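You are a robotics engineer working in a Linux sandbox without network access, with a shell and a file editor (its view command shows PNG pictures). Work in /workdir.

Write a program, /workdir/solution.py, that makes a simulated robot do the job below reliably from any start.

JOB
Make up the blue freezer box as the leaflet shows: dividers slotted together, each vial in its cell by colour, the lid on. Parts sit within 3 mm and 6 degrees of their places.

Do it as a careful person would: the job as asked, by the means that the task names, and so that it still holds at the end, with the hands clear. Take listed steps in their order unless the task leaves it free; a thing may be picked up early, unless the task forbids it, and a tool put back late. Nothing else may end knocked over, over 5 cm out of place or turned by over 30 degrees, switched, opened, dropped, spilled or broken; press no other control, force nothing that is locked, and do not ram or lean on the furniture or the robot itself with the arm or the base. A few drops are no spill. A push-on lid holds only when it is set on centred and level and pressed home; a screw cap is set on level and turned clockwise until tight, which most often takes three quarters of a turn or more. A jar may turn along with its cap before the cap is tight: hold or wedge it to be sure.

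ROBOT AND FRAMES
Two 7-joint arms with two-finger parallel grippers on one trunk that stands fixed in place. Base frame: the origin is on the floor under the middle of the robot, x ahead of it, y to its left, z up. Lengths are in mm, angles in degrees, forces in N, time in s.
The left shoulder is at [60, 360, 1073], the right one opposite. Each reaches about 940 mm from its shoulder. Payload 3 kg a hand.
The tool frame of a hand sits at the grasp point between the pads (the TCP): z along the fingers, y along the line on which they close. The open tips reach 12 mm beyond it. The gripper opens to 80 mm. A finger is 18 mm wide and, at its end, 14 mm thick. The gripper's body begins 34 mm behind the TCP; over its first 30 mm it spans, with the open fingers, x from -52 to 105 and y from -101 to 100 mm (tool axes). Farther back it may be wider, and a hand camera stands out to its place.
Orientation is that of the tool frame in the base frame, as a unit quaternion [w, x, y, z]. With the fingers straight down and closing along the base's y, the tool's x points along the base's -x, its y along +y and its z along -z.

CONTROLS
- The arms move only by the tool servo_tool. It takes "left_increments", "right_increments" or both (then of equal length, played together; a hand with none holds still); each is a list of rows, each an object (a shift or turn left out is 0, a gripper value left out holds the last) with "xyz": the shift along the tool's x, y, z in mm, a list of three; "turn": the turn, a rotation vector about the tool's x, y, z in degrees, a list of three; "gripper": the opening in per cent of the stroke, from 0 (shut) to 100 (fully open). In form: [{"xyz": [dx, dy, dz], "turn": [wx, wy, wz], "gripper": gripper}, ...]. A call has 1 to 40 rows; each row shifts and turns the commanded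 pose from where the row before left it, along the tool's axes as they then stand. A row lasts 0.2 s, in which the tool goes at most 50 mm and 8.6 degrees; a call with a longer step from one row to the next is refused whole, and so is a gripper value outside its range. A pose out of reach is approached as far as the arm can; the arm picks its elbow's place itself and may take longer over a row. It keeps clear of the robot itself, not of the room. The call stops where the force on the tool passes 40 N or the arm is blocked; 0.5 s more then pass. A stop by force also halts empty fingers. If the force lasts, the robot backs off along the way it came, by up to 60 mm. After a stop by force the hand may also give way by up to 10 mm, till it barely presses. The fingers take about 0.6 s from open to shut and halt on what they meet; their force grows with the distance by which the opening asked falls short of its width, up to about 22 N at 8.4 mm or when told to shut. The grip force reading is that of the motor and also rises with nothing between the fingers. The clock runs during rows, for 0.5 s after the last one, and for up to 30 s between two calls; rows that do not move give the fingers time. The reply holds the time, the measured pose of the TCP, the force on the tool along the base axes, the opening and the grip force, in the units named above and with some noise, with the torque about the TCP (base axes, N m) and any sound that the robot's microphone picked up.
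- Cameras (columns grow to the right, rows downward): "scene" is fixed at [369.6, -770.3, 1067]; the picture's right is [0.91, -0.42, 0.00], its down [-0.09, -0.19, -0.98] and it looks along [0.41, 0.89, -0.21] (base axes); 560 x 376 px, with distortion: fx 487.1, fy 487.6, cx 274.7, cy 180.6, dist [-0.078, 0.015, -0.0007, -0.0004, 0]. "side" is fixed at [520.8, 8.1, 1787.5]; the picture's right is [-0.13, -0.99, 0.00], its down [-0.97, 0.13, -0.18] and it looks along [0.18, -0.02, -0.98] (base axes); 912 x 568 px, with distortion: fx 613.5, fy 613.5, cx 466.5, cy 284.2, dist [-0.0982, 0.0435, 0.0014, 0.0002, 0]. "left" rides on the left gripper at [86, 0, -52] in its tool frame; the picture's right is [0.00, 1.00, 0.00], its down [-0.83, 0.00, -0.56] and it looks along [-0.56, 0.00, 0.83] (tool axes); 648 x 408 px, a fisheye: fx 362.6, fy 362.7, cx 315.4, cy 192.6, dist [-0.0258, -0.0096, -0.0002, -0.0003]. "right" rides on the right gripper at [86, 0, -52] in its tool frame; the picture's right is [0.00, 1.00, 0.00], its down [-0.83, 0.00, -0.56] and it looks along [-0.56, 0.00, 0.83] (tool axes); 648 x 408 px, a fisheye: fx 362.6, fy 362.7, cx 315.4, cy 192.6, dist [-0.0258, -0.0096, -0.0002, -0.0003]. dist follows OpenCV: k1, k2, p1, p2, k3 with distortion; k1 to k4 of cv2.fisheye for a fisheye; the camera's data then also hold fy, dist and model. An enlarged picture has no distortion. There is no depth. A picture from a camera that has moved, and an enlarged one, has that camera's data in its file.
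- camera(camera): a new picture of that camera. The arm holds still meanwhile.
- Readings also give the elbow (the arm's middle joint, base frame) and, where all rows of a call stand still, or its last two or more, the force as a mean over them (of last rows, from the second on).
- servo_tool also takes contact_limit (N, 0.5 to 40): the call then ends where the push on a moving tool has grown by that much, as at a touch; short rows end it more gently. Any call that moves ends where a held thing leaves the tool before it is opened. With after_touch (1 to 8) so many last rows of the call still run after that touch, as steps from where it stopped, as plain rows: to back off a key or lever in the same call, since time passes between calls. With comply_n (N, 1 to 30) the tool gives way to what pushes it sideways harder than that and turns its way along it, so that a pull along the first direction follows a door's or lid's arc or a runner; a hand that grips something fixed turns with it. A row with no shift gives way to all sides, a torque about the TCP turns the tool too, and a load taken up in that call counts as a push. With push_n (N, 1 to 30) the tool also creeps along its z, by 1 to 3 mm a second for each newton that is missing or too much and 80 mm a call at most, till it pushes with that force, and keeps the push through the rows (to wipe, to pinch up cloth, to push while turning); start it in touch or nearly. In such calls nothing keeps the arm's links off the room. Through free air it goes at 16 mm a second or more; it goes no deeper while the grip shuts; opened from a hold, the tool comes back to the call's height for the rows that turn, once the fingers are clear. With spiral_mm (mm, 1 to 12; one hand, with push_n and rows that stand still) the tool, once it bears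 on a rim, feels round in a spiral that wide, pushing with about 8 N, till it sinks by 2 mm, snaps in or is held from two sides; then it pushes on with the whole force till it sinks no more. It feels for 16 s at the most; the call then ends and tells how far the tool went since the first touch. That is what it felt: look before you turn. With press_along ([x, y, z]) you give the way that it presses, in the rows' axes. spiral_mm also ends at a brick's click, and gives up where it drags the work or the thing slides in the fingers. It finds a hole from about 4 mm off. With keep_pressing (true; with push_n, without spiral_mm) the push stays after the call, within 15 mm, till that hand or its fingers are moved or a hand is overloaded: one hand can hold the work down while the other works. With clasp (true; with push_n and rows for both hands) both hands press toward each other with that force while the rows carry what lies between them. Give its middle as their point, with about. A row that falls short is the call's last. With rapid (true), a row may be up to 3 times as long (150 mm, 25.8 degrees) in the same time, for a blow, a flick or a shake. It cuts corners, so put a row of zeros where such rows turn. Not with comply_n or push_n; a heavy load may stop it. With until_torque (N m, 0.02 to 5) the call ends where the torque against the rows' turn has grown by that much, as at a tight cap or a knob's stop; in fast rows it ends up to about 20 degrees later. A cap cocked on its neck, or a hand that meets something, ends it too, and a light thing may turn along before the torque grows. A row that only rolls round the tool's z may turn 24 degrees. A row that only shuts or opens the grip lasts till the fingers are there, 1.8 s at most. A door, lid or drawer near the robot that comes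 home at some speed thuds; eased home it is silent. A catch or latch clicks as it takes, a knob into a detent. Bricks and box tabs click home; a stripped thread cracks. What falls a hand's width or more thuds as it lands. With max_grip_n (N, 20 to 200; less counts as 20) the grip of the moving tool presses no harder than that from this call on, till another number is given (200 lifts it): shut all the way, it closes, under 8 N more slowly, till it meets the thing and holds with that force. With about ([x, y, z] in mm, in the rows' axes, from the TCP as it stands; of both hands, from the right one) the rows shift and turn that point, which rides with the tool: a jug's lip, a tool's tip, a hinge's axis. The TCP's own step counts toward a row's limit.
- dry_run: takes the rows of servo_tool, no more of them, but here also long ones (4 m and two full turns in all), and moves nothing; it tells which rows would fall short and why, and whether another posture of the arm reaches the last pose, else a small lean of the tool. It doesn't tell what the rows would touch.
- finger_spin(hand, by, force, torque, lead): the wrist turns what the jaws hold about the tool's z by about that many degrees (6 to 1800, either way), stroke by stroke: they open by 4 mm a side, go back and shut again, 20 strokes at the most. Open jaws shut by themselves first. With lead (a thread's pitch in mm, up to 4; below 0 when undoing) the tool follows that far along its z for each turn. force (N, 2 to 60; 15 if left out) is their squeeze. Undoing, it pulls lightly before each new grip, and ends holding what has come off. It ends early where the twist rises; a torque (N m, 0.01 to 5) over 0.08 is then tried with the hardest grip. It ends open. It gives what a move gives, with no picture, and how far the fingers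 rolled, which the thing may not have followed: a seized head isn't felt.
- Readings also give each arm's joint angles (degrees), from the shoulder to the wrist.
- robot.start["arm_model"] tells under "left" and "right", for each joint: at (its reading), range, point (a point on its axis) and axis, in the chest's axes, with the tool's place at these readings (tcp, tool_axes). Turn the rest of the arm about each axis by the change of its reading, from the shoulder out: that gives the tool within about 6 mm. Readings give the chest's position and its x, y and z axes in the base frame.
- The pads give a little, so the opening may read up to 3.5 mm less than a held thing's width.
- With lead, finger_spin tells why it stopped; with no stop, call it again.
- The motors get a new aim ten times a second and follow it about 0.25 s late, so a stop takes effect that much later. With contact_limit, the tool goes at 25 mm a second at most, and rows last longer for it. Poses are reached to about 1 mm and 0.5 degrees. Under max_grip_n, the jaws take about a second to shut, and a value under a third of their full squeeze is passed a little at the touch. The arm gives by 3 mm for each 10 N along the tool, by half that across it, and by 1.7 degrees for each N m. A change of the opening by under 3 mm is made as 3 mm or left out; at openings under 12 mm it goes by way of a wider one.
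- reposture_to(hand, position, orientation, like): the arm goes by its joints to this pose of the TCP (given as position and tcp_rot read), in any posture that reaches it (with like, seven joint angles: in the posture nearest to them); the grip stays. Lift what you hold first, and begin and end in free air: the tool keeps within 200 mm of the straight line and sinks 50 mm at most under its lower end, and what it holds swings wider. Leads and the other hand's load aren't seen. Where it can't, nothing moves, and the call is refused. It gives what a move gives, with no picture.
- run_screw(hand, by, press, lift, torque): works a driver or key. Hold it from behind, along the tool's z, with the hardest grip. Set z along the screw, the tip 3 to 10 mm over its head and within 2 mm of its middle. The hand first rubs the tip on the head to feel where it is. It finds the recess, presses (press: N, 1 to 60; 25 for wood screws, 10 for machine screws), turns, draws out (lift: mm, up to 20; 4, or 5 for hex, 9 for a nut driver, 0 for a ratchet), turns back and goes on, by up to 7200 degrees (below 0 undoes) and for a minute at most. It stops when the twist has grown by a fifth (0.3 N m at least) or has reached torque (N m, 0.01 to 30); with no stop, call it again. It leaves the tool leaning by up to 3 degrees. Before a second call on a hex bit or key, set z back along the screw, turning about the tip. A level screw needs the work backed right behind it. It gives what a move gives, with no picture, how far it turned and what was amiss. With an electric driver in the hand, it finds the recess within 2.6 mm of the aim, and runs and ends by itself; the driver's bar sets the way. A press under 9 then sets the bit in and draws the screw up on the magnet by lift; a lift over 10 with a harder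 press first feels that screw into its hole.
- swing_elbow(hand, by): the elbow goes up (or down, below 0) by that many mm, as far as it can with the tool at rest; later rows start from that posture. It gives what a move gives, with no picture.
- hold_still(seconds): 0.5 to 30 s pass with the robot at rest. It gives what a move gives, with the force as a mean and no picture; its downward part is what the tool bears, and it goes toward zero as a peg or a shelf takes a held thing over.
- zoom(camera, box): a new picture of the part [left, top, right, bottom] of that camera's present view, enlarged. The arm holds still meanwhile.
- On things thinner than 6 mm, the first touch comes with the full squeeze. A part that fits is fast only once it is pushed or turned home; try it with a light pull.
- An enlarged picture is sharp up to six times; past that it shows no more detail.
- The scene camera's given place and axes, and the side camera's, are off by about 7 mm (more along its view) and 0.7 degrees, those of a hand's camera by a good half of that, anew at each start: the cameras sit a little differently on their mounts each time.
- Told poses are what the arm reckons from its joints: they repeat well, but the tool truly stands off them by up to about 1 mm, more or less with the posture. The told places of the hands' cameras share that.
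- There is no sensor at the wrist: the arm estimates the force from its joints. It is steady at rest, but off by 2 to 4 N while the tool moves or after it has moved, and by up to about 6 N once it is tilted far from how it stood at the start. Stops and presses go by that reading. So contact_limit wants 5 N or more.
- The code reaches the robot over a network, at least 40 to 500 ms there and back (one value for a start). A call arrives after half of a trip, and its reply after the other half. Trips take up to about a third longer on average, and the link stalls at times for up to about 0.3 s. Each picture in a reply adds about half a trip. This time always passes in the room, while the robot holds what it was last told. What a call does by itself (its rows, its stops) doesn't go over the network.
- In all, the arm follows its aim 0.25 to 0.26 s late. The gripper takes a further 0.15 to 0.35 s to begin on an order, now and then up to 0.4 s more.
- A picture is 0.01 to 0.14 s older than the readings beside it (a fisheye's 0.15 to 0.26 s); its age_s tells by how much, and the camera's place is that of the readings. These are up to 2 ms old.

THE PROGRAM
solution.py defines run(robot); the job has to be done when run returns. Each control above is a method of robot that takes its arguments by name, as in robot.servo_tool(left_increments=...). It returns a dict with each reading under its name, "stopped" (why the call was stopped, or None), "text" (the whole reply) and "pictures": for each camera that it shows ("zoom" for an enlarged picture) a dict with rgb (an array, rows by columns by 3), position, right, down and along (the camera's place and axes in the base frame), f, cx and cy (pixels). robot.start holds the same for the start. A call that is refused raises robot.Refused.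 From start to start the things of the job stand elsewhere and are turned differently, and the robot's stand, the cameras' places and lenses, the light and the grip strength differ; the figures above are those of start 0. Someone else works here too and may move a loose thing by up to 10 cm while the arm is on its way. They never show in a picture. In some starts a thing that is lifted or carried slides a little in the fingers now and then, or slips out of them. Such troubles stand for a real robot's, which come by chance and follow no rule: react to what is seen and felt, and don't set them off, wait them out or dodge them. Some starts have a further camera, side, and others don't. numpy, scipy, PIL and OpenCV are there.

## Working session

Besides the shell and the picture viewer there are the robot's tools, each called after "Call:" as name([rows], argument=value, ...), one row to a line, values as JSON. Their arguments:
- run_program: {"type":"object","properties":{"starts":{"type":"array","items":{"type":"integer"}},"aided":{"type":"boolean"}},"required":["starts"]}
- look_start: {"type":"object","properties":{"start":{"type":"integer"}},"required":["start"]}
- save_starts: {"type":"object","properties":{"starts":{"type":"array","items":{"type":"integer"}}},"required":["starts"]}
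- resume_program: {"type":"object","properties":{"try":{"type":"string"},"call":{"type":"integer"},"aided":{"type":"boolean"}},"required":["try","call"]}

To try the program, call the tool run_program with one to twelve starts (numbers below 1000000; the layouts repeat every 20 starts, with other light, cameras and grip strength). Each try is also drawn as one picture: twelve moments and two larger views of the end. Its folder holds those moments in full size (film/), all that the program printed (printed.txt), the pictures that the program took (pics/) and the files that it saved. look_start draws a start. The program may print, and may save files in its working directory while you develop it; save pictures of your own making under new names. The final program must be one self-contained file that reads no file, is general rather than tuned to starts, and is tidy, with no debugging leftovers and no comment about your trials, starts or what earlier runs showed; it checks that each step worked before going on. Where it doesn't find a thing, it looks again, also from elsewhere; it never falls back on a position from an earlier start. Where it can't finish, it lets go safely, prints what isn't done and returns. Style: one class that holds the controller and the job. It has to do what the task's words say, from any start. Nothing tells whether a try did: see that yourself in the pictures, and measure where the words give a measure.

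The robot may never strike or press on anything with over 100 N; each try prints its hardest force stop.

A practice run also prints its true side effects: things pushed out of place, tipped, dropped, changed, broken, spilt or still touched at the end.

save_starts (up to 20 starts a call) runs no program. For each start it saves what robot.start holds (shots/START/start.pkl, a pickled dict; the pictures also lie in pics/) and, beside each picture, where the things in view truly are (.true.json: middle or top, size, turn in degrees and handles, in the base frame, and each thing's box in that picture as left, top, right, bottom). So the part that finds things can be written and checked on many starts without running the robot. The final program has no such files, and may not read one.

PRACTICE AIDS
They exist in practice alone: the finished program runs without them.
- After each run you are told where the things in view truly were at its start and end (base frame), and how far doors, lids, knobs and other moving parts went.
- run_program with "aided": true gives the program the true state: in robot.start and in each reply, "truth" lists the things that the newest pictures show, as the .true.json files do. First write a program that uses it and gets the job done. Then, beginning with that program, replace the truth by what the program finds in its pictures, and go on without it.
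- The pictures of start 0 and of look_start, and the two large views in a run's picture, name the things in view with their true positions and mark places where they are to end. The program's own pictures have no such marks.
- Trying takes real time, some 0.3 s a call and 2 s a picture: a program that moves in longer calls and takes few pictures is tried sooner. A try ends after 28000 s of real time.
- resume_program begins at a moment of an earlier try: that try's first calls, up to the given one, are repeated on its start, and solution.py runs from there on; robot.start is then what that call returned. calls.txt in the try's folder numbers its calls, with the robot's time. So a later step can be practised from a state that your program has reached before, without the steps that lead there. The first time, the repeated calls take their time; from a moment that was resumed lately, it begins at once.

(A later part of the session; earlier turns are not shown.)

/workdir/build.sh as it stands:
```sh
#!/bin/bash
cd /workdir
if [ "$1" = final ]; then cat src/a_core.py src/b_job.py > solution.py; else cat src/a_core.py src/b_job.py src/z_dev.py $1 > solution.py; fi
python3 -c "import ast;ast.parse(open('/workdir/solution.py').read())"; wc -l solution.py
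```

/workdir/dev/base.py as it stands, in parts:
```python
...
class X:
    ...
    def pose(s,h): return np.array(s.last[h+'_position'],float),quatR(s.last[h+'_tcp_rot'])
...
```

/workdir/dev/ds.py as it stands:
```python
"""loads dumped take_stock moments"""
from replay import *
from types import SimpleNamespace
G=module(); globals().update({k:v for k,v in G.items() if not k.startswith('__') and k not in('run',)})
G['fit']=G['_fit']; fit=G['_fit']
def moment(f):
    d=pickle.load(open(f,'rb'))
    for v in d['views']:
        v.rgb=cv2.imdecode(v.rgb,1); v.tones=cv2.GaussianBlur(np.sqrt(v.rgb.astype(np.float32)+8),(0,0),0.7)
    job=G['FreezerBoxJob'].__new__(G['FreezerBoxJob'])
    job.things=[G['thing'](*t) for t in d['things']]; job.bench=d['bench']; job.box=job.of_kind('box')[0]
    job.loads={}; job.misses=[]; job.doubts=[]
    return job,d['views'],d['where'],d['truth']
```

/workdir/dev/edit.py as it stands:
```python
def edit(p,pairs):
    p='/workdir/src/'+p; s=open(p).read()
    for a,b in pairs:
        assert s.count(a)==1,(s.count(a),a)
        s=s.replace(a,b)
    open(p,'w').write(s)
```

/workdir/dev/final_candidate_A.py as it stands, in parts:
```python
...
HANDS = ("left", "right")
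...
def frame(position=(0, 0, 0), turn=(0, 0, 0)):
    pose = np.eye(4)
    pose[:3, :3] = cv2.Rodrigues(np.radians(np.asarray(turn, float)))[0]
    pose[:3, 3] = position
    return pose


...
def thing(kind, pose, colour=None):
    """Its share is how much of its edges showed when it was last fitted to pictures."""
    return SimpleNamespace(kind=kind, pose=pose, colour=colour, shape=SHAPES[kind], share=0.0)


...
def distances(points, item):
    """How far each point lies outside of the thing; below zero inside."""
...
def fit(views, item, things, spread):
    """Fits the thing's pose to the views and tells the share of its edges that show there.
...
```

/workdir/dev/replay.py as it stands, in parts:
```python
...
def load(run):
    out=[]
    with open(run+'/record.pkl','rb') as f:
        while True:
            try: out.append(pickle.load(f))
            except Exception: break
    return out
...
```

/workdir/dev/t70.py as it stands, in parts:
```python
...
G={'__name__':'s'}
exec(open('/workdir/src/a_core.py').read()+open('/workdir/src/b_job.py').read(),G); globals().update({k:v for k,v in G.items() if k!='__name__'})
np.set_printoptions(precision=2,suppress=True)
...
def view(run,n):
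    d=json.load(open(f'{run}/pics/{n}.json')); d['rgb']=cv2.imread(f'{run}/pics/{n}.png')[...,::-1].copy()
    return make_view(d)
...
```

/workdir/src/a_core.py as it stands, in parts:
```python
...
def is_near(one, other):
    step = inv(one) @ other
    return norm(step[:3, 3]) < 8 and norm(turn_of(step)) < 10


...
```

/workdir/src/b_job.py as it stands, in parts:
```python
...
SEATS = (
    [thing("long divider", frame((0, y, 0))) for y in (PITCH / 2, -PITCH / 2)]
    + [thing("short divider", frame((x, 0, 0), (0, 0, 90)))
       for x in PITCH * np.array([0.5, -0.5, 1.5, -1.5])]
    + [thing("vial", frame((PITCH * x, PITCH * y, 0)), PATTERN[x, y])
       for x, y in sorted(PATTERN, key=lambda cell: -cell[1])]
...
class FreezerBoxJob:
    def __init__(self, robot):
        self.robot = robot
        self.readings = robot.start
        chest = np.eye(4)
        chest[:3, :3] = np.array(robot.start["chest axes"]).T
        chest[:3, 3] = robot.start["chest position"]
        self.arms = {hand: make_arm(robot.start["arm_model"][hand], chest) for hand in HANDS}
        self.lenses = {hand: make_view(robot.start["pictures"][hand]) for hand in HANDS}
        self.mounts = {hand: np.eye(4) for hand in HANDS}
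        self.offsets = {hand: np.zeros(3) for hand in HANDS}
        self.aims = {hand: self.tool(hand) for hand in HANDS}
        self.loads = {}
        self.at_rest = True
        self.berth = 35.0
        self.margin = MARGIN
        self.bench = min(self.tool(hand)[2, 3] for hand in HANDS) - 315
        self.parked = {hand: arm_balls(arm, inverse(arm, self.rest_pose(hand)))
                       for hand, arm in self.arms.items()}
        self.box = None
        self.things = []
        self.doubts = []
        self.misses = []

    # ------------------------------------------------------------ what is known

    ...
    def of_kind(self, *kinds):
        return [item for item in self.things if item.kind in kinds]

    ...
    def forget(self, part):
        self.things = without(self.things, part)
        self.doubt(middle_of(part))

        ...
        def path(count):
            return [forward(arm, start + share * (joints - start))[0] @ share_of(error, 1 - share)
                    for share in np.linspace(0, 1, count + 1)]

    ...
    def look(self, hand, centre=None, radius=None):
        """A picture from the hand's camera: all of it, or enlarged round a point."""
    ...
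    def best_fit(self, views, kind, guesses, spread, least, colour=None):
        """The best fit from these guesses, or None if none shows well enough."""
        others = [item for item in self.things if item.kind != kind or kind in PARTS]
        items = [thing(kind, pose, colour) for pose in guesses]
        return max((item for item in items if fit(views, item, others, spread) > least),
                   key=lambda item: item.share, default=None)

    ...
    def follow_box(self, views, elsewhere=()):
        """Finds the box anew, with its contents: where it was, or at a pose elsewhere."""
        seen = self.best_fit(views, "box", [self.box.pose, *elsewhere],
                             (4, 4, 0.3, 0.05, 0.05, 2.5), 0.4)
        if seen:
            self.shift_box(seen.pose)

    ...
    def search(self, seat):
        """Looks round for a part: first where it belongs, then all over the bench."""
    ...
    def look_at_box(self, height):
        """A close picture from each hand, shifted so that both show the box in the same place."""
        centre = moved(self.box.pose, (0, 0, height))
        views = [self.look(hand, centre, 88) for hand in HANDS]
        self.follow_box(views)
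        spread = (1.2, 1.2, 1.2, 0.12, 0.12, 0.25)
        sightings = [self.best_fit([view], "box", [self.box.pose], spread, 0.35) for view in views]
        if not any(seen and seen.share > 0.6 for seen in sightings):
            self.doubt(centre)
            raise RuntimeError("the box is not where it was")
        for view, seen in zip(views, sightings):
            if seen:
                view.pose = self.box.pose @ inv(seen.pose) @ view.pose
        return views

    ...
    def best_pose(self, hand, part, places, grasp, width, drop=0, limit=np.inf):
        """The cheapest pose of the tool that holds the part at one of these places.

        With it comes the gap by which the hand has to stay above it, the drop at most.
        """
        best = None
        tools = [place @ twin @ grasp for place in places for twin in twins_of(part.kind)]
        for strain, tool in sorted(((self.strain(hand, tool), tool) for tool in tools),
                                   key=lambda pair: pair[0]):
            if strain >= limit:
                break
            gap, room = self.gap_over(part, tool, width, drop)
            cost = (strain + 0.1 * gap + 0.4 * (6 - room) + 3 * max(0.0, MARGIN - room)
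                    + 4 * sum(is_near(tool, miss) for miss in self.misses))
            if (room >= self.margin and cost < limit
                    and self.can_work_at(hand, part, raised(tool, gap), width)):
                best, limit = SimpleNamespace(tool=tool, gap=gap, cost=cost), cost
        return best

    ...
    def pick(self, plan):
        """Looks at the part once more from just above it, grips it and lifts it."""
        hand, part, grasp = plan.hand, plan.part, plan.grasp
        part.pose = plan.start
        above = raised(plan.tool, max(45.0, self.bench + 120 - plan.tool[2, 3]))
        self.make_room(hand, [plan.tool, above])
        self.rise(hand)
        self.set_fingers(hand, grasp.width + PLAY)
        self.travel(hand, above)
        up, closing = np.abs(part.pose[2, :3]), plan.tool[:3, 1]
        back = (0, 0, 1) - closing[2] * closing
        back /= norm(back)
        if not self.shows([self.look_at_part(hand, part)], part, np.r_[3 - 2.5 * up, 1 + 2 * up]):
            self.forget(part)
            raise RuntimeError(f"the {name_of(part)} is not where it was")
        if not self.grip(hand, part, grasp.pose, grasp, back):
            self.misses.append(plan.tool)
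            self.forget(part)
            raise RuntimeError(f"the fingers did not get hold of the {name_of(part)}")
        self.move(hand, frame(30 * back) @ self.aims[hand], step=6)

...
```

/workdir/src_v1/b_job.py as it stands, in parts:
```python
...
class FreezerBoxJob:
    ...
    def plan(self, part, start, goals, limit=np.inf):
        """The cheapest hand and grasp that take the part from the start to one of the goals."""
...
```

```bash
cd /workdir && python3 - <<'E'
import sys; sys.path.insert(0,'dev')
from edit import edit
edit('b_job.py',[('''        views = [self.look(hand, centre, 88) for hand in HANDS]
        self.follow_box(views)
        spread = (1.2, 1.2, 1.2, 0.12, 0.12, 0.25)
        sightings = [self.best_fit([view], "box", [self.box.pose], spread, 0.35) for view in views]
''','''        views, before = [self.look(hand, centre, 88) for hand in HANDS], self.box.pose
        self.follow_box(views)
        sightings = [self.best_fit([view], "box", [before, self.box.pose],
                                   (2, 2, 1.5, 0.12, 0.12, 0.25), 0.35) for view in views]
''')])
E
cat > dev/t75.py <<'E'
exec(open('/workdir/dev/t70.py').read().split("run='runs")[0])
run='runs/038_start410'
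box=thing('box',frame((818.6,150.6,762),(0,0,-90)))
done=[thing(s.kind,box.pose@s.pose,s.colour) for s in SEATS[:-1]]
for n in ('744_zoom','745_zoom','748_zoom','749_zoom','766_zoom','767_zoom','770_zoom','771_zoom','774_zoom','775_zoom'):
    v=view(run,n); best=[]
    for s in ((0,0,0),(4,0,0),(-4,0,0),(0,4,0),(0,-4,0)):
        b=thing('box',box.pose@frame(s)); fit([v],b,done,(6,6,6,1,1,1)); q=fit([v],b,done,(1.2,1.2,1.2,.3,.3,.3)); best.append((q,b.pose[:3,3]))
    q,p=max(best,key=lambda x:x[0]); print(n,round(q,2),p)
E
python3 dev/t75.py; cat runs/03[3-5]*/log.txt | python3 -c "
import sys,re,numpy as np
L=list(sys.stdin);Q=[]
for i,l in enumerate(L):
    if re.search('fit (measure_load|set_in) blue lid',l) and 'look_at_box' in L[i-1]:
        Q.append(max(float(re.search('q=([\d.]+)',x)[1]) for x in L[i-2:i]))
print(len(Q),np.sort(Q)[:20])" 2>/dev/null
```

```text
744_zoom 0.75 [820.96 149.98 761.67]
745_zoom 0.84 [817.66 146.66 763.72]
748_zoom 0.54 [819.51 149.86 762.23]
749_zoom 0.62 [817.8  147.22 763.29]
766_zoom 0.77 [820.86 149.94 762.03]
767_zoom 0.81 [816.24 146.91 764.97]
770_zoom 0.71 [820.94 150.1  761.79]
771_zoom 0.82 [815.97 146.46 765.33]
774_zoom 0.63 [820.46 149.86 762.26]
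775_zoom 0.66 [816.78 147.05 764.1 ]
89 [0.61 0.64 0.67 0.68 0.69 0.69 0.7  0.72 0.73 0.73 0.73 0.73 0.75 0.75
 0.75 0.75 0.75 0.75 0.75 0.76]
```

```bash
cd /workdir && python3 - <<'E'
import sys; sys.path.insert(0,'dev')
from edit import edit
edit('b_job.py',[('''        if not any(seen and seen.share > 0.6 for seen in sightings):
''','''        under_lid = any(distances(centre[None], lid)[0] < 20 for lid in self.of_kind("lid"))
        if not any(seen and seen.share > (0.45 if under_lid else 0.6) for seen in sightings):
''')])
E
for b in $(ls runs | cut -c1-3 | sort -u | tail -14); do echo -n "$b:$(ls -d runs/${b}_* | wc -l):$(grep -l -i 'inject\|corrupt\|tumble' runs/${b}_*/log.txt 2>/dev/null | wc -l) "; done; echo
python3 - <<'E'
import glob,re,collections,numpy as np
D=collections.defaultdict(list); runs=0
for f in glob.glob('/workdir/runs/0[23][0-9]_*/log.txt'):
    if int(f.split('/')[-2][:3])<24: continue
    t=open(f).read()
    runs+=1
    L=t.split('\n')
    for i,l in enumerate(L):
        m=re.search(r'fit (\w+)\s+(?:red |yellow |green |purple |blue )?(box|lid|vial|long divider|short divider|leaflet|vial board|divider board) n=(\d) q=([\d.]+)',l)
        if m and m[1] in ('pick','set_in','measure_load','survey'): D[m[1],m[2]].append(float(m[4]))
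print(runs)
for k,v in sorted(D.items()): print(k,len(v),np.sort(v)[:10],np.percentile(v,[5,50]).round(2))
E
```

```text
025:12:12 026:12:0 027:8:0 028:1:0 029:1:0 030:1:0 031:1:0 032:12:12 033:8:0 034:12:12 035:12:0 036:12:12 037:8:8 038:12:0 
99
('measure_load', 'lid') 172 [0.45 0.47 0.47 0.47 0.48 0.48 0.48 0.48 0.49 0.49] [0.49 0.55]
('measure_load', 'long divider') 427 [0.29 0.3  0.31 0.32 0.32 0.32 0.33 0.33 0.33 0.33] [0.58 0.81]
('measure_load', 'short divider') 663 [0.42 0.5  0.53 0.61 0.65 0.65 0.66 0.66 0.67 0.68] [0.74 0.84]
('measure_load', 'vial') 985 [0.47 0.5  0.51 0.51 0.52 0.56 0.6  0.61 0.64 0.65] [0.69 0.77]
('pick', 'lid') 107 [0.18 0.19 0.21 0.24 0.27 0.29 0.29 0.4  0.43 0.47] [0.29 0.64]
('pick', 'long divider') 186 [0.2  0.49 0.5  0.53 0.55 0.57 0.58 0.61 0.62 0.64] [0.64 0.85]
('pick', 'short divider') 353 [0.1  0.18 0.46 0.52 0.54 0.54 0.55 0.55 0.56 0.6 ] [0.66 0.86]
('pick', 'vial') 514 [0.09 0.26 0.34 0.4  0.43 0.44 0.45 0.46 0.46 0.47] [0.53 0.66]
('set_in', 'lid') 62 [0.51 0.54 0.56 0.56 0.56 0.57 0.58 0.58 0.58 0.58] [0.56 0.62]
('set_in', 'long divider') 144 [0.81 0.81 0.82 0.83 0.83 0.83 0.84 0.84 0.84 0.84] [0.84 0.89]
('set_in', 'short divider') 269 [0.76 0.77 0.79 0.79 0.8  0.81 0.81 0.82 0.82 0.82] [0.84 0.93]
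('set_in', 'vial') 441 [0.45 0.54 0.54 0.56 0.61 0.61 0.61 0.61 0.62 0.62] [0.64 0.71]
('survey', 'leaflet') 96 [0.63 0.68 0.69 0.69 0.69 0.69 0.7  0.7  0.7  0.7 ] [0.69 0.78]
```

```bash
cd /workdir && grep -c "is not where it was" runs/0[23]*/log.txt | grep -v ":0" | sed 's/runs.//;s/.log.txt//' | tr '\n' ' '; echo; python3 - <<'E'
import glob,re
for f in sorted(glob.glob('/workdir/runs/0[23][0-9]_*/log.txt')):
    b=int(f.split('/')[-2][:3])
    if b<20: continue
    t=open(f).read(); inj=bool(re.search('inject|corrupt|tumble',t,re.I))
    for l in t.split('\n'):
        m=re.search(r'fit pick\s+(?:red |yellow |green |purple |blue )?(lid|vial|long divider|short divider) n=(\d) q=([\d.]+)',l)
        if m and float(m[3])<{'lid':.45,'vial':.47}.get(m[1],.56): print(f.split('/')[-2],'INJ' if inj else '   ',l.strip()[:100])
E
```

```text
032_start300:2 033_start320:2 033_start321:3 033_start322:5 033_start323:4 033_start324:15 033_start329:3 033_start330:2 033_start334:4 034_start343:1 034_start344:1 034_start346:1 034_start348:1 035_start363:1 035_start377:1 036_start390:1 037_start384:1 
021_start23     [983] fit pick yellow vial n=1 q=0.42 at [ 730.18 -264.83  751.63] yaw 41.2 lean 2.5 d [-0.41  0.9  
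021_start3     [391] fit pick red vial n=1 q=0.44 at [ 770.23 -281.37  750.45] yaw 12.5 lean 2.0 d [-0.64 -0.48 -0.
024_start24     [273] fit pick  short divider n=1 q=0.54 at [651.29 297.81 762.7 ] yaw -75.7 lean 87.9 d [ 0.01 -0.2
024_start3     [378] fit pick red vial n=1 q=0.44 at [ 769.34 -281.47  750.39] yaw 9.6 lean 1.6 d [-1.   -0.2  -0.0
024_start53     [487] fit pick red vial n=1 q=0.46 at [ 621.08 -231.18  749.25] yaw 9.9 lean 2.5 d [-0.25  0.99 -0.0
024_start56     [401] fit pick yellow vial n=1 q=0.45 at [ 544.75 -160.59  750.55] yaw -48.0 lean 2.2 d [ 0.02  0.56
025_start100 INJ [686] fit pick blue lid n=1 q=0.43 at [ 790.62 -134.97  760.61] yaw 85.5 lean 1.4 d [-0.14 -1.11 -0.
025_start106 INJ [139] fit pick  long divider n=1 q=0.53 at [657.49 241.53 759.46] yaw -82.6 lean 82.2 d [-1.18 -0.1 
025_start106 INJ [168] fit pick  long divider n=1 q=0.55 at [645.26 161.94 757.16] yaw -111.1 lean 91.7 d [ 0.09 -0.1
025_start106 INJ [221] fit pick  short divider n=1 q=0.54 at [587.4  182.96 751.92] yaw -81.1 lean 1.8 d [ 0.47 -2.12
025_start109 INJ [357] fit pick  short divider n=1 q=0.55 at [686.29 -72.32 800.92] yaw -90.5 lean 92.2 d [-0.26 -0.1
032_start300 INJ [407] fit pick  short divider n=1 q=0.18 at [748.35 156.19 753.95] yaw -155.8 lean 99.7 d [ 0.03 -0.
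032_start300 INJ [591] fit pick green vial n=1 q=0.34 at [677.19 -18.39 748.16] yaw 135.2 lean 90.0 d [-0.01 -0.67  1
032_start302 INJ [511] fit pick yellow vial n=1 q=0.46 at [ 670.43 -172.08  750.75] yaw 70.3 lean 2.3 d [ 0.66  0.53 
032_start305 INJ [389] fit pick  short divider n=1 q=0.52 at [606.52 289.88 749.93] yaw -82.0 lean 0.8 d [-0.47 -2.84
032_start309 INJ [227] fit pick  short divider n=1 q=0.55 at [688.72 134.14 749.62] yaw -76.9 lean 1.8 d [-0.15  0.14
033_start320     [79] fit pick  long divider n=1 q=0.50 at [767.76 207.41 750.25] yaw -112.4 lean 1.0 d [-0.13 -5.84 
033_start321     [233] fit pick  short divider n=1 q=0.10 at [554.92 349.63 750.59] yaw -86.9 lean 0.2 d [ 0.01  0.94
033_start321     [542] fit pick blue lid n=1 q=0.29 at [ 614.46 -234.57  750.71] yaw 75.6 lean 0.3 d [ 0.55 -4.99  0.
033_start322     [502] fit pick yellow vial n=1 q=0.40 at [ 670.47 -172.15  750.75] yaw 2.9 lean 3.2 d [-0.16  2.2   
033_start322     [605] fit pick blue lid n=1 q=0.18 at [ 751.73 -164.79  751.34] yaw -0.1 lean 0.4 d [ 0.09 -0.69  0.
033_start324     [388] fit pick purple vial n=1 q=0.09 at [ 655.61 -117.72  750.05] yaw 43.7 lean 0.7 d [0.4  0.06 0.
033_start330     [109] fit pick  long divider n=1 q=0.20 at [839.71 370.23 750.  ] yaw -79.2 lean 1.9 d [-0.27 -3.67 
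033_start330     [434] fit pick purple vial n=1 q=0.26 at [721.01 -65.76 750.37] yaw -56.2 lean 0.8 d [-1.43 -0.41 -0
033_start334     [566] fit pick blue lid n=1 q=0.21 at [ 780.77 -278.23  751.25] yaw 74.6 lean 0.1 d [-0.51  1.36  0.
034_start343 INJ [683] fit pick blue lid n=1 q=0.24 at [ 853.73 -281.15  749.26] yaw -89.0 lean 0.2 d [0.84 2.6  0.1 
034_start346 INJ [383] fit pick  long divider n=1 q=0.49 at [697.99  21.15 781.61] yaw 89.0 lean 92.4 d [-0.88 -0.32 
034_start348 INJ [325] fit pick  short divider n=1 q=0.46 at [673.27 191.74 751.53] yaw -71.7 lean 56.9 d [1.1  0.31 
034_start348 INJ [621] fit pick red vial n=1 q=0.43 at [ 679.4  -167.04  745.43] yaw 95.5 lean 46.7 d [-1.04 -1.53 -0
035_start363     [614] fit pick blue lid n=1 q=0.19 at [ 852.31 -280.34  750.08] yaw -89.8 lean 0.1 d [0.11 1.49 0.04
035_start377     [507] fit pick blue lid n=1 q=0.29 at [ 751.99 -129.84  749.06] yaw -90.8 lean 0.8 d [-0.79  1.14  0
036_start390 INJ [106] fit pick blue lid n=1 q=0.40 at [ 743.75 -249.38  779.62] yaw 170.3 lean 90.6 d [ 0.47 -0.21 -
036_start390 INJ [128] fit pick blue lid n=1 q=0.27 at [700.96 103.08 739.93] yaw -89.9 lean 0.2 d [-0.14 -3.35 -0.18
```

```bash
cd /workdir && grep -A12 "\[502\] fit pick" runs/033_start322/log.txt | cut -c1-150 | head -8; grep -A3 "\[591\] fit pick" runs/032_start300/log.txt | cut -c1-150; grep "fit pick green" runs/032_start300/log.txt | cut -c1-150; python3 - <<'E'
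import glob,re,cv2,numpy as np,pickle,sys,os
sys.path.insert(0,'/workdir/dev')
from replay import load
t=[]
for run,n in (('021_start23',983),('024_start3',378),('024_start53',487),('024_start56',401),('033_start322',502),('032_start300',591)):
    rec=[r for r in load('runs/'+run)[1:] if r[0]!='refused'][:n]
    k=sum(len(r[2]['pictures']) for r in rec)
    pics=[f for f in sorted(glob.glob(f'runs/{run}/pics/*.png'),key=lambda f:int(os.path.basename(f).split('_')[0])) if not os.path.basename(f).startswith('000')]
    if len(pics)<k: print(run,'no pics'); continue
    im=cv2.resize(cv2.imread(pics[k-1]),(420,420)); cv2.putText(im,run,(4,18),0,.6,(0,255,255),2); t.append(im)
while len(t)%3: t.append(t[0]*0)
cv2.imwrite('/tmp/a.png',np.vstack([np.hstack(t[i:i+3]) for i in range(0,len(t),3)]))
E
```

```text
   [502] fit pick yellow vial n=1 q=0.40 at [ 670.47 -172.15  750.75] yaw 2.9 lean 3.2 d [-0.16  2.2   0.01] [0.56 0.04 0.  ]
   [503] t=694.6 servo right [668.0, -168.9, 831.1] w 27.0 F [-2.1, -1.7, 1.2]  
   [504] t=696.9 servo right [668.8, -169.8, 811.7] w 27.0 F [-1.4, -0.5, 2.3] {'contact_limit': 10} 
   [505] t=698.3 servo right [668.8, -169.8, 811.9] w 16.2 F [-1.3, -0.5, 2.5]  
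   [506] t=699.9 servo right [668.3, -168.3, 841.6] w 16.0 F [-1.5, 0.3, 0.3]  
   [507] t=701.2 servo right [667.5, -167.9, 911.9] w 16.0 F [-1.2, -0.6, 0.3]  
   [508] t=704.2 servo right [717.3, 55.6, 911.1] w 16.0 F [-1.9, -0.3, 1.7]  
   [509] t=705.0 servo right [717.5, 55.6, 907.2] w 16.0 F [-2.8, -1.7, 2.0]  
   [591] fit pick green vial n=1 q=0.34 at [677.19 -18.39 748.16] yaw 135.2 lean 90.0 d [-0.01 -0.67  1.24] [-0.44 -0.02 -0.  ]
Trying again: the green vial is not where it was.
   [592] t=1038.4 servo right [638.4, 19.1, 930.5] w 27.5 F [-0.8, 1.7, -1.9]  
   [593] t=1041.2 repos right [429.8, -414.2, 1071.6] w 27.5 F [0.3, 1.5, 0.7]  
   [547] fit pick green vial n=1 q=0.65 at [ 648.43 -261.77  740.25] yaw 2.8 lean 0.9 d [ 1.14 -0.36  0.13] [-0.07  0.59  0.  ]
   [573] fit pick green vial n=1 q=0.59 at [ 762.04 -267.39  756.78] yaw -174.4 lean 88.9 d [0.02 1.38 0.  ] [ 0.53 -0.04 -0.  ]
   [591] fit pick green vial n=1 q=0.34 at [677.19 -18.39 748.16] yaw 135.2 lean 90.0 d [-0.01 -0.67  1.24] [-0.44 -0.02 -0.  ]
   [611] fit pick green vial n=1 q=0.80 at [681.96 -13.68 747.99] yaw 134.1 lean 89.3 d [-0.03 -0.67  0.99] [-0.2   0.03  0.  ]
```

View /tmp/a.png

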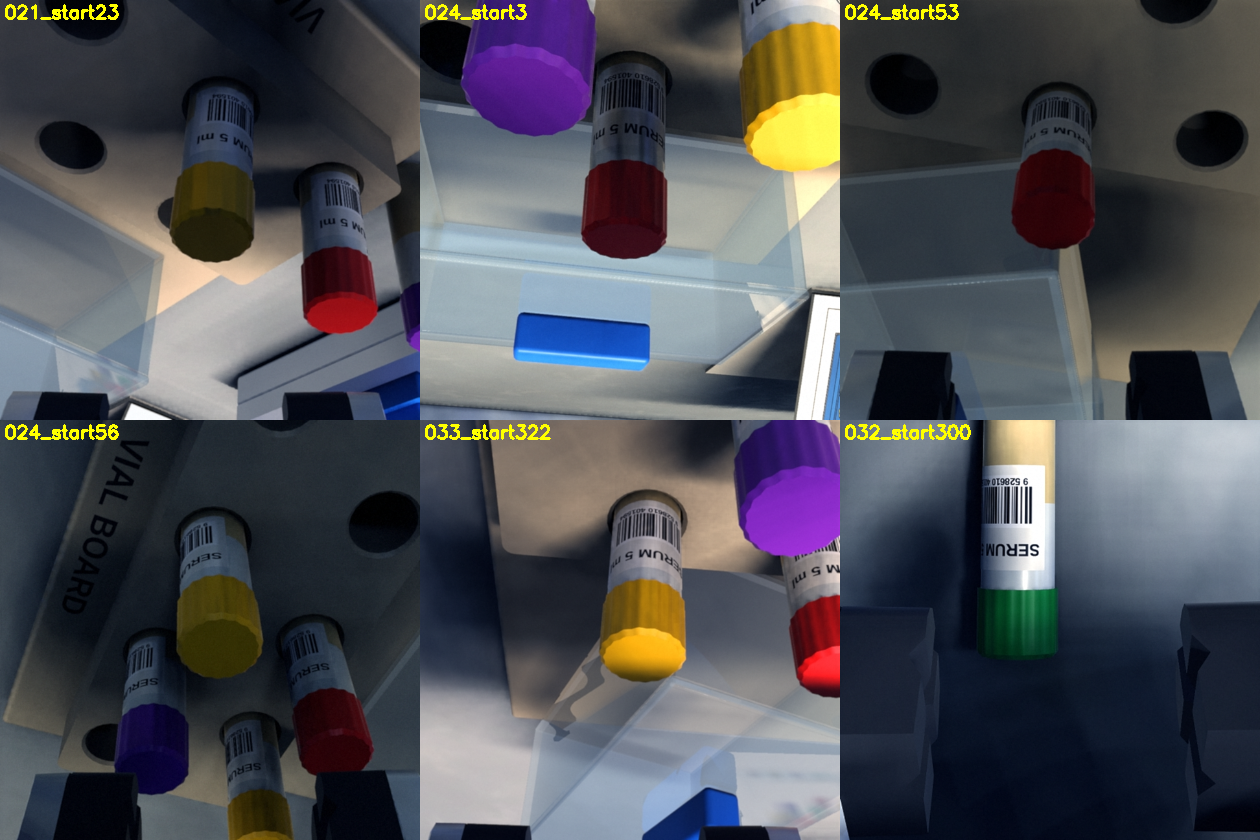

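```bash
cd /workdir && python3 - <<'E'
import sys; sys.path.insert(0,'dev')
from edit import edit
edit('b_job.py',[('''        self.misses = []
''','''        self.misses = []
        self.blind_spots = []
'''),
('''sum(is_near(tool, miss) for miss in self.misses))''','''sum(is_near(tool, pose) for pose in self.misses + self.blind_spots))'''),
('''np.r_[3 - 2.5 * up, 1 + 2 * up]):
            self.forget(part)
''','''np.r_[3 - 2.5 * up, 1 + 2 * up]):
            self.blind_spots.append(plan.tool)
            self.forget(part)
''')])
E
grep -n "misses\b" dev/ds.py dev/inject.py dev/moved.py dev/tumble.py | head; awk 'length>100' src/a_core.py src/b_job.py; cat dev/inject.py
```

```text
dev/ds.py:12:    job.loads={}; job.misses=[]; job.doubts=[]


_INJECT = {"kinds": ("long divider", "short divider", "vial", "lid"), "chance": {"long divider": 0.35, "short divider": 0.5, "vial": 0.15, "lid": 0.4}}


def _main(job):
    inner = job.robot
    seed = int(job.robot.start["pictures"]["scene"]["rgb"].sum()) % 100000
    rng = np.random.default_rng(seed)
    state = SimpleNamespace(load=None, left=None, done=set())

    class Slipping:
        start, Refused = inner.start, inner.Refused

        def __getattr__(self, name):
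            def call(**arguments):
                if name == "servo_tool" and len(job.loads) == 1 and "contact_limit" not in arguments and "push_n" not in arguments:
                    (hand, load), = job.loads.items()
                    rows = arguments.get(hand + "_increments")
                    if state.load is not load:
                        state.load, state.left = load, None
                        key = id(job.open_seats()[0])
                        if key not in state.done and rng.random() < _INJECT["chance"][load.part.kind]:
                            state.left = int(rng.integers(7, 22))
                        state.done.add(key)
                    if rows and "xyz" in rows[0] and state.left is not None:
                        if state.left < len(rows):
                            k, state.left = state.left, None
                            rows = [dict(r) for r in rows[:k + 3]]
                            rows[k]["gripper"] = min(100, (load.width + 6) / 0.8)
                            inner.servo_tool(**{hand + "_increments": rows})
                            reply = dict(inner.servo_tool(**{hand + "_increments": [{"gripper": 0}, {}]}))
                            reply["stopped"] = "injected slip"
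                            print("INJECT", load.part.kind)
                            return reply
                        state.left -= len(rows)
                return getattr(inner, name)(**arguments)
            return call

    job.robot = Slipping()
    job.run()
```

```bash
cd /workdir && sed -i 's/job.misses=\[\];/job.misses=[]; job.blind_spots=[];/' dev/ds.py && ./build.sh dev/inject.py && mkdir -p /tmp/src_039 && cp src/*.py /tmp/src_039/
```

```text
2205 solution.py
```

Call:
run_program(starts=[503,505,510,512,514,515,516,518], aided=true)

```text
start 503: the program ran to its end; ended at 682 s after 405 calls; force stops 0; side effects: cb short0 is still touched; picture: runs/039_start503/film.png
truly, at the start (base frame, mm): long divider middle [815.0, 204.0, 770.0], turned -74.0 degrees; long divider middle [852.0, 214.0, 770.0], turned -74.0 degrees; short divider middle [724.0, 224.0, 770.0], turned -74.0 degrees; short divider middle [748.0, 138.0, 770.0], turned -74.0 degrees; short divider middle [762.0, 235.0, 770.0], turned -74.0 degrees; short divider middle [787.0, 149.0, 770.0], turned -74.0 degrees; red vial middle [732.0, -220.0, 781.0], turned -90.0 degrees; yellow vial middle [732.0, -260.0, 781.0], turned -90.0 degrees; purple vial middle [732.0, -300.0, 781.0], turned -90.0 degrees; green vial middle [689.0, -350.0, 771.0], turned 121.0 degrees; purple vial middle [730.0, -180.0, 771.0], turned -129.0 degrees; red vial middle [770.0, -280.0, 781.0], turned -90.0 degrees; yellow vial middle [752.0, -374.0, 771.0], turned 96.0 degrees; box lid middle [850.0, -280.0, 783.0], turned -90.0 degrees; vial board middle [798.0, -280.0, 755.0], turned -90.0 degrees; divider board middle [784.0, 195.0, 751.0], turned -74.0 degrees
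truly, at the end (base frame, mm): long divider middle [829.0, -50.0, 782.0], turned -90.0 degrees; long divider middle [807.0, -50.0, 782.0], turned -90.0 degrees; short divider middle [817.0, -16.0, 845.0], turned 0.0 degrees; short divider middle [818.0, -61.0, 782.0], turned 0.0 degrees; short divider middle [818.0, -39.0, 782.0], turned 0.0 degrees; short divider middle [818.0, -83.0, 782.0], turned -180.0 degrees; red vial middle [732.0, -220.0, 781.0], turned -90.0 degrees; yellow vial middle [732.0, -260.0, 781.0], turned -90.0 degrees; purple vial middle [732.0, -300.0, 781.0], turned -90.0 degrees; green vial middle [689.0, -350.0, 771.0], turned 121.0 degrees; purple vial middle [730.0, -180.0, 771.0], turned -129.0 degrees; red vial middle [770.0, -280.0, 781.0], turned -90.0 degrees; yellow vial middle [752.0, -374.0, 771.0], turned 96.0 degrees; box lid middle [850.0, -280.0, 783.0], turned -90.0 degrees; freezer box middle [818.0, -50.0, 775.0], turned -90.0 degrees; chill block middle [818.0, -50.0, 754.0], turned -90.0 degrees
e right hand has no free way.
Giving up: the short divider would not go in.
Trying again: the right hand has no free way.
Trying again: the right hand has no free way.
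Trying again: the right hand has no free way.
The right hand could not be taken clear.
Not in place: short divider, red vial, purple vial, green vial, yellow vial, yellow vial, purple vial, red vial, lid.
real 1435 cpu 144 sim 681.7

start 505: the program ran to its end; ended at 1242 s after 749 calls; force stops 0; side effects: none; picture: runs/039_start505/film.png
truly, at the start (base frame, mm): long divider middle [681.0, 345.0, 770.0], turned -82.0 degrees; long divider middle [718.0, 350.0, 770.0], turned -82.0 degrees; short divider middle [593.0, 378.0, 770.0], turned -82.0 degrees; short divider middle [605.0, 289.0, 770.0], turned -82.0 degrees; short divider middle [633.0, 383.0, 770.0], turned -82.0 degrees; short divider middle [645.0, 294.0, 770.0], turned -82.0 degrees; red vial middle [596.0, -8.0, 748.0], turned 3.0 degrees; yellow vial middle [581.0, -108.0, 781.0], turned -87.0 degrees; purple vial middle [584.0, -148.0, 781.0], turned -87.0 degrees; green vial middle [586.0, -187.0, 781.0], turned -87.0 degrees; purple vial middle [618.0, -85.0, 781.0], turned -87.0 degrees; red vial middle [620.0, -125.0, 781.0], turned -87.0 degrees; yellow vial middle [538.0, -216.0, 771.0], turned 107.0 degrees; box lid middle [700.0, -121.0, 783.0], turned -87.0 degrees; divider board middle [649.0, 340.0, 751.0], turned -82.0 degrees; freezer box middle [668.0, 100.0, 775.0], turned -90.0 degrees
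truly, at the end (base frame, mm): long divider middle [679.0, 100.0, 782.0], turned -90.0 degrees; long divider middle [657.0, 100.0, 782.0], turned 90.0 degrees; short divider middle [668.0, 133.0, 782.0], turned 0.0 degrees; short divider middle [668.0, 111.0, 782.0], turned 0.0 degrees; short divider middle [668.0, 67.0, 782.0], turned 0.0 degrees; short divider middle [668.0, 88.0, 782.0], turned -180.0 degrees; red vial middle [646.0, 76.0, 793.0], turned -56.0 degrees; yellow vial middle [667.0, 57.0, 793.0], turned -78.0 degrees; purple vial middle [691.0, 79.0, 793.0], turned -66.0 degrees; green vial middle [668.0, 100.0, 793.0], turned -39.0 degrees; purple vial middle [646.0, 123.0, 793.0], turned -55.0 degrees; red vial middle [691.0, 122.0, 793.0], turned -71.0 degrees; yellow vial middle [668.0, 144.0, 793.0], turned 129.0 degrees; box lid middle [669.0, 99.0, 811.0], turned -90.0 degrees; divider board middle [650.0, 340.0, 751.0], turned -82.0 degrees
INJECT long divider
Trying again: the long divider slipped from the fingers.
INJECT short divider
Trying again: the short divider slipped from the fingers.
INJECT lid
Trying again: the lid slipped from the fingers.
The freezer box is made up.
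real 2652 cpu 356 sim 1241.7

start 510: the program ran to its end; ended at 1712 s after 889 calls; force stops 0; side effects: none; picture: runs/039_start510/film.png
truly, at the start (base frame, mm): long divider middle [824.0, 404.0, 770.0], turned -84.0 degrees; long divider middle [861.0, 407.0, 770.0], turned -84.0 degrees; short divider middle [738.0, 441.0, 770.0], turned -84.0 degrees; short divider middle [746.0, 351.0, 770.0], turned -84.0 degrees; short divider middle [777.0, 444.0, 770.0], turned -84.0 degrees; short divider middle [786.0, 355.0, 770.0], turned -84.0 degrees; red vial middle [739.0, -6.0, 781.0], turned -79.0 degrees; yellow vial middle [747.0, -46.0, 781.0], turned -79.0 degrees; purple vial middle [755.0, -85.0, 781.0], turned -79.0 degrees; green vial middle [763.0, -124.0, 781.0], turned -79.0 degrees; purple vial middle [780.0, -19.0, 781.0], turned -79.0 degrees; red vial middle [788.0, -58.0, 781.0], turned -79.0 degrees; yellow vial middle [794.0, -152.0, 771.0], turned 170.0 degrees; box lid middle [867.0, -42.0, 783.0], turned -79.0 degrees; vial board middle [816.0, -53.0, 755.0], turned -79.0 degrees
truly, at the end (base frame, mm): long divider middle [810.0, 155.0, 782.0], turned 88.0 degrees; long divider middle [832.0, 155.0, 782.0], turned -92.0 degrees; short divider middle [820.0, 121.0, 782.0], turned 178.0 degrees; short divider middle [822.0, 166.0, 782.0], turned -2.0 degrees; short divider middle [822.0, 188.0, 782.0], turned 178.0 degrees; short divider middle [821.0, 143.0, 782.0], turned -2.0 degrees; red vial middle [845.0, 176.0, 793.0], turned -59.0 degrees; yellow vial middle [823.0, 199.0, 793.0], turned -62.0 degrees; purple vial middle [799.0, 178.0, 793.0], turned -19.0 degrees; green vial middle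 [821.0, 154.0, 793.0], turned -48.0 degrees; purple vial middle [843.0, 132.0, 793.0], turned -19.0 degrees; red vial middle [798.0, 132.0, 793.0], turned -51.0 degrees; yellow vial middle [821.0, 110.0, 793.0], turned 155.0 degrees; box lid middle [822.0, 155.0, 811.0], turned -92.0 degrees
old of the long divider.
Trying again: the fingers did not get hold of the long divider.
Trying again: the fingers did not get hold of the long divider.
Trying again: the fingers did not get hold of the long divider.
INJECT vial
Trying again: the purple vial slipped from the fingers.
INJECT lid
Trying again: the lid slipped from the fingers.
The freezer box is made up.
real 3058 cpu 387 sim 1711.7

start 512: the program ran to its end; ended at 985 s after 657 calls; force stops 0; side effects: none; picture: runs/039_start512/film.png
truly, at the start (base frame, mm): long divider middle [780.0, 385.0, 770.0], turned -90.0 degrees; long divider middle [818.0, 385.0, 770.0], turned -90.0 degrees; short divider middle [698.0, 430.0, 770.0], turned -90.0 degrees; short divider middle [698.0, 340.0, 770.0], turned -90.0 degrees; short divider middle [738.0, 430.0, 770.0], turned -90.0 degrees; short divider middle [738.0, 340.0, 770.0], turned -90.0 degrees; red vial middle [682.0, -20.0, 781.0], turned -90.0 degrees; yellow vial middle [682.0, -60.0, 781.0], turned -90.0 degrees; purple vial middle [682.0, -100.0, 781.0], turned -90.0 degrees; green vial middle [682.0, -140.0, 781.0], turned -90.0 degrees; purple vial middle [744.0, 23.0, 771.0], turned -131.0 degrees; red vial middle [720.0, -80.0, 781.0], turned -90.0 degrees; yellow vial middle [720.0, -120.0, 781.0], turned -90.0 degrees; box lid middle [800.0, -80.0, 783.0], turned -90.0 degrees; vial board middle [748.0, -80.0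, 755.0], turned -90.0 degrees; divider board middle [748.0, 385.0, 751.0], turned -90.0 degrees
truly, at the end (base frame, mm): long divider middle [780.0, 151.0, 782.0], turned 90.0 degrees; long divider middle [758.0, 150.0, 782.0], turned 90.0 degrees; short divider middle [769.0, 117.0, 782.0], turned 180.0 degrees; short divider middle [769.0, 139.0, 782.0], turned 0.0 degrees; short divider middle [769.0, 184.0, 782.0], turned 180.0 degrees; short divider middle [769.0, 162.0, 782.0], turned 0.0 degrees; red vial middle [791.0, 174.0, 793.0], turned -62.0 degrees; yellow vial middle [769.0, 196.0, 793.0], turned -78.0 degrees; purple vial middle [747.0, 173.0, 793.0], turned -155.0 degrees; green vial middle [769.0, 150.0, 793.0], turned -36.0 degrees; purple vial middle [792.0, 129.0, 793.0], turned -130.0 degrees; red vial middle [747.0, 128.0, 793.0], turned -62.0 degrees; yellow vial middle [769.0, 104.0, 793.0], turned -23.0 degrees; box lid middle [769.0, 151.0, 811.0], turned -90.0 degrees
INJECT long divider
Trying again: the long divider slipped from the fingers.
INJECT short divider
Trying again: the short divider slipped from the fingers.
INJECT lid
Trying again: the lid slipped from the fingers.
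The freezer box is made up.
real 2066 cpu 133 sim 984.7

start 514: the program ran to its end; ended at 1309 s after 767 calls; force stops 0; side effects: none; picture: runs/039_start514/film.png
truly, at the start (base frame, mm): long divider middle [701.0, 236.0, 770.0], turned -80.0 degrees; long divider middle [739.0, 242.0, 770.0], turned -80.0 degrees; short divider middle [613.0, 265.0, 770.0], turned -80.0 degrees; short divider middle [629.0, 177.0, 770.0], turned -80.0 degrees; short divider middle [652.0, 272.0, 770.0], turned -80.0 degrees; short divider middle [668.0, 184.0, 770.0], turned -80.0 degrees; red vial middle [649.0, -128.0, 771.0], turned -141.0 degrees; yellow vial middle [630.0, -208.0, 781.0], turned -92.0 degrees; purple vial middle [629.0, -248.0, 781.0], turned -92.0 degrees; green vial middle [653.0, -345.0, 748.0], turned 174.0 degrees; purple vial middle [669.0, -189.0, 781.0], turned -92.0 degrees; red vial middle [667.0, -229.0, 781.0], turned -92.0 degrees; yellow vial middle [600.0, -305.0, 781.0], turned -45.0 degrees; box lid middle [750.0, -219.0, 783.0], turned 75.0 degrees; divider board middle [670.0, 230.0, 751.0], turned -80.0 degrees; freezer box middle [718.0, 0.0, 775.0], turned -90.0 degrees
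truly, at the end (base frame, mm): long divider middle [730.0, 1.0, 782.0], turned -90.0 degrees; long divider middle [707.0, 1.0, 782.0], turned -90.0 degrees; short divider middle [719.0, 12.0, 782.0], turned 0.0 degrees; short divider middle [719.0, -11.0, 782.0], turned 0.0 degrees; short divider middle [719.0, -33.0, 782.0], turned -180.0 degrees; short divider middle [719.0, 34.0, 782.0], turned -180.0 degrees; red vial middle [741.0, 23.0, 793.0], turned -137.0 degrees; yellow vial middle [717.0, 46.0, 793.0], turned -79.0 degrees; purple vial middle [697.0, 23.0, 793.0], turned -15.0 degrees; green vial middle [719.0, 0.0, 793.0], turned -168.0 degrees; purple vial middle [741.0, -22.0, 793.0], turned -99.0 degrees; red vial middle [696.0, -21.0, 793.0], turned -99.0 degrees; yellow vial middle [719.0, -44.0, 793.0], turned -27.0 degrees; box lid middle [719.0, 1.0, 811.0], turned 90.0 degrees; divider board middle [670.0, 230.0, 751.0], turned -80.0 degrees; vial board middle [695.0, -230.0, 755.0], turned -92.0 degrees
ider
Trying again: the long divider slipped from the fingers.
INJECT short divider
Trying again: the short divider slipped from the fingers.
INJECT short divider
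Trying again: the short divider slipped from the fingers.
Trying again: there is no way to get at the short divider.
Trying again: the fingers did not get hold of the short divider.
The freezer box is made up.
real 2449 cpu 235 sim 1309.3

start 515: the program ran to its end; ended at 1615 s after 903 calls; force stops 0; side effects: none; picture: runs/039_start515/film.png
truly, at the start (base frame, mm): long divider middle [680.0, 285.0, 770.0], turned -90.0 degrees; long divider middle [718.0, 285.0, 770.0], turned -90.0 degrees; short divider middle [598.0, 330.0, 770.0], turned -90.0 degrees; short divider middle [598.0, 240.0, 770.0], turned -90.0 degrees; short divider middle [638.0, 330.0, 770.0], turned -90.0 degrees; short divider middle [638.0, 240.0, 770.0], turned -90.0 degrees; red vial middle [582.0, -120.0, 781.0], turned -90.0 degrees; yellow vial middle [582.0, -160.0, 781.0], turned -90.0 degrees; purple vial middle [582.0, -200.0, 781.0], turned -90.0 degrees; green vial middle [582.0, -240.0, 781.0], turned -90.0 degrees; purple vial middle [622.0, -85.0, 771.0], turned -76.0 degrees; red vial middle [620.0, -180.0, 781.0], turned -90.0 degrees; yellow vial middle [535.0, -217.0, 771.0], turned -76.0 degrees; box lid middle [700.0, -180.0, 783.0], turned -90.0 degrees; divider board middle [648.0, 285.0, 751.0], turned -90.0 degrees; vial board middle [648.0, -180.0, 755.0], turned -90.0 degrees
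truly, at the end (base frame, mm): long divider middle [657.0, 50.0, 782.0], turned 90.0 degrees; long divider middle [680.0, 50.0, 782.0], turned -90.0 degrees; short divider middle [669.0, 17.0, 782.0], turned 0.0 degrees; short divider middle [668.0, 84.0, 782.0], turned -180.0 degrees; short divider middle [668.0, 62.0, 782.0], turned 0.0 degrees; short divider middle [668.0, 39.0, 782.0], turned 0.0 degrees; red vial middle [691.0, 74.0, 793.0], turned -73.0 degrees; yellow vial middle [668.0, 93.0, 793.0], turned -73.0 degrees; purple vial middle [646.0, 73.0, 793.0], turned -107.0 degrees; green vial middle [669.0, 51.0, 793.0], turned -125.0 degrees; purple vial middle [692.0, 30.0, 793.0], turned -79.0 degrees; red vial middle [648.0, 29.0, 793.0], turned -101.0 degrees; yellow vial middle [666.0, 7.0, 793.0], turned -58.0 degrees; box lid middle [669.0, 50.0, 811.0], turned -90.0 degrees; divider board middle [650.0, 285.0, 751.0], turned -89.0 degrees; vial board middle [648.0, -180.0, 755.0], turned -90.0 degrees
in: the short divider slipped from the fingers.
INJECT short divider
Trying again: the short divider slipped from the fingers.
INJECT short divider
Trying again: the short divider slipped from the fingers.
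INJECT short divider
Trying again: the short divider slipped from the fingers.
INJECT lid
Trying again: the lid slipped from the fingers.
The freezer box is made up.
real 3090 cpu 357 sim 1614.7

start 516: the program ran to its end; ended at 1457 s after 857 calls; force stops 0; side effects: none; picture: runs/039_start516/film.png
truly, at the start (base frame, mm): long divider middle [613.0, 302.0, 770.0], turned -86.0 degrees; long divider middle [651.0, 305.0, 770.0], turned -86.0 degrees; short divider middle [529.0, 342.0, 770.0], turned -86.0 degrees; short divider middle [535.0, 252.0, 770.0], turned -86.0 degrees; short divider middle [569.0, 345.0, 770.0], turned -86.0 degrees; short divider middle [575.0, 255.0, 770.0], turned -86.0 degrees; red vial middle [534.0, -87.0, 771.0], turned 112.0 degrees; yellow vial middle [542.0, -162.0, 781.0], turned -72.0 degrees; purple vial middle [555.0, -200.0, 781.0], turned -72.0 degrees; green vial middle [542.0, -248.0, 781.0], turned 107.0 degrees; purple vial middle [572.0, -131.0, 781.0], turned -72.0 degrees; red vial middle [585.0, -169.0, 781.0], turned -72.0 degrees; yellow vial middle [597.0, -207.0, 781.0], turned -72.0 degrees; box lid middle [661.0, -143.0, 783.0], turned -72.0 degrees; divider board middle [582.0, 300.0, 751.0], turned -86.0 degrees; vial board middle [611.0, -160.0, 755.0], turned -72.0 degrees
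truly, at the end (base frame, mm): long divider middle [629.0, 51.0, 782.0], turned -90.0 degrees; long divider middle [607.0, 51.0, 782.0], turned -90.0 degrees; short divider middle [618.0, 17.0, 782.0], turned 0.0 degrees; short divider middle [618.0, 40.0, 782.0], turned 0.0 degrees; short divider middle [618.0, 84.0, 782.0], turned 180.0 degrees; short divider middle [618.0, 62.0, 782.0], turned 0.0 degrees; red vial middle [640.0, 73.0, 793.0], turned 118.0 degrees; yellow vial middle [620.0, 95.0, 793.0], turned -61.0 degrees; purple vial middle [595.0, 74.0, 793.0], turned -87.0 degrees; green vial middle [619.0, 50.0, 793.0], turned 142.0 degrees; purple vial middle [641.0, 29.0, 793.0], turned -23.0 degrees; red vial middle [594.0, 28.0, 793.0], turned -104.0 degrees; yellow vial middle [619.0, 6.0, 793.0], turned -8.0 degrees; box lid middle [619.0, 52.0, 811.0], turned -90.0 degrees; divider board middle [582.0, 300.0, 751.0], turned -86.0 degrees; vial board middle [611.0, -160.0, 755.0], turned -72.0 degrees
er
Trying again: the long divider slipped from the fingers.
INJECT short divider
Trying again: the short divider slipped from the fingers.
INJECT short divider
Trying again: the short divider slipped from the fingers.
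INJECT vial
Trying again: the green vial slipped from the fingers.
INJECT lid
Trying again: the lid slipped from the fingers.
The freezer box is made up.
real 2837 cpu 300 sim 1456.9

start 518: the program ran to its end; ended at 1337 s after 782 calls; force stops 0; side effects: none; picture: runs/039_start518/film.png
truly, at the start (base frame, mm): long divider middle [832.0, 296.0, 770.0], turned -62.0 degrees; long divider middle [865.0, 313.0, 770.0], turned -62.0 degrees; short divider middle [738.0, 297.0, 770.0], turned -62.0 degrees; short divider middle [780.0, 218.0, 770.0], turned -62.0 degrees; short divider middle [774.0, 316.0, 770.0], turned -62.0 degrees; short divider middle [816.0, 236.0, 770.0], turned -62.0 degrees; red vial middle [732.0, -120.0, 781.0], turned -90.0 degrees; yellow vial middle [732.0, -160.0, 781.0], turned -90.0 degrees; purple vial middle [732.0, -200.0, 781.0], turned -90.0 degrees; green vial middle [688.0, -222.0, 771.0], turned 8.0 degrees; purple vial middle [770.0, -140.0, 781.0], turned -90.0 degrees; red vial middle [770.0, -180.0, 781.0], turned -90.0 degrees; yellow vial middle [770.0, -220.0, 781.0], turned -90.0 degrees; box lid middle [861.0, -162.0, 783.0], turned -81.0 degrees; vial board middle [798.0, -180.0, 755.0], turned -90.0 degrees; divider board middle [803.0, 281.0, 751.0], turned -62.0 degrees
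truly, at the end (base frame, mm): long divider middle [830.0, 51.0, 782.0], turned -90.0 degrees; long divider middle [807.0, 51.0, 782.0], turned -90.0 degrees; short divider middle [818.0, 40.0, 782.0], turned 0.0 degrees; short divider middle [819.0, 62.0, 782.0], turned -180.0 degrees; short divider middle [818.0, 84.0, 782.0], turned 0.0 degrees; short divider middle [818.0, 17.0, 782.0], turned 0.0 degrees; red vial middle [841.0, 73.0, 793.0], turned -74.0 degrees; yellow vial middle [819.0, 95.0, 793.0], turned -65.0 degrees; purple vial middle [796.0, 74.0, 793.0], turned -13.0 degrees; green vial middle [819.0, 51.0, 793.0], turned 53.0 degrees; purple vial middle [840.0, 28.0, 793.0], turned -122.0 degrees; red vial middle [795.0, 29.0, 793.0], turned 109.0 degrees; yellow vial middle [820.0, 7.0, 793.0], turned -112.0 degrees; box lid middle [819.0, 51.0, 811.0], turned -90.0 degrees
rt divider slipped from the fingers.
Trying again: the short divider is not where it was.
INJECT vial
Trying again: the purple vial slipped from the fingers.
INJECT vial
Trying again: the purple vial slipped from the fingers.
INJECT vial
Trying again: the red vial slipped from the fingers.
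Trying again: the red vial slipped from the fingers.
The freezer box is made up.
real 2726 cpu 473 sim 1337.5
```

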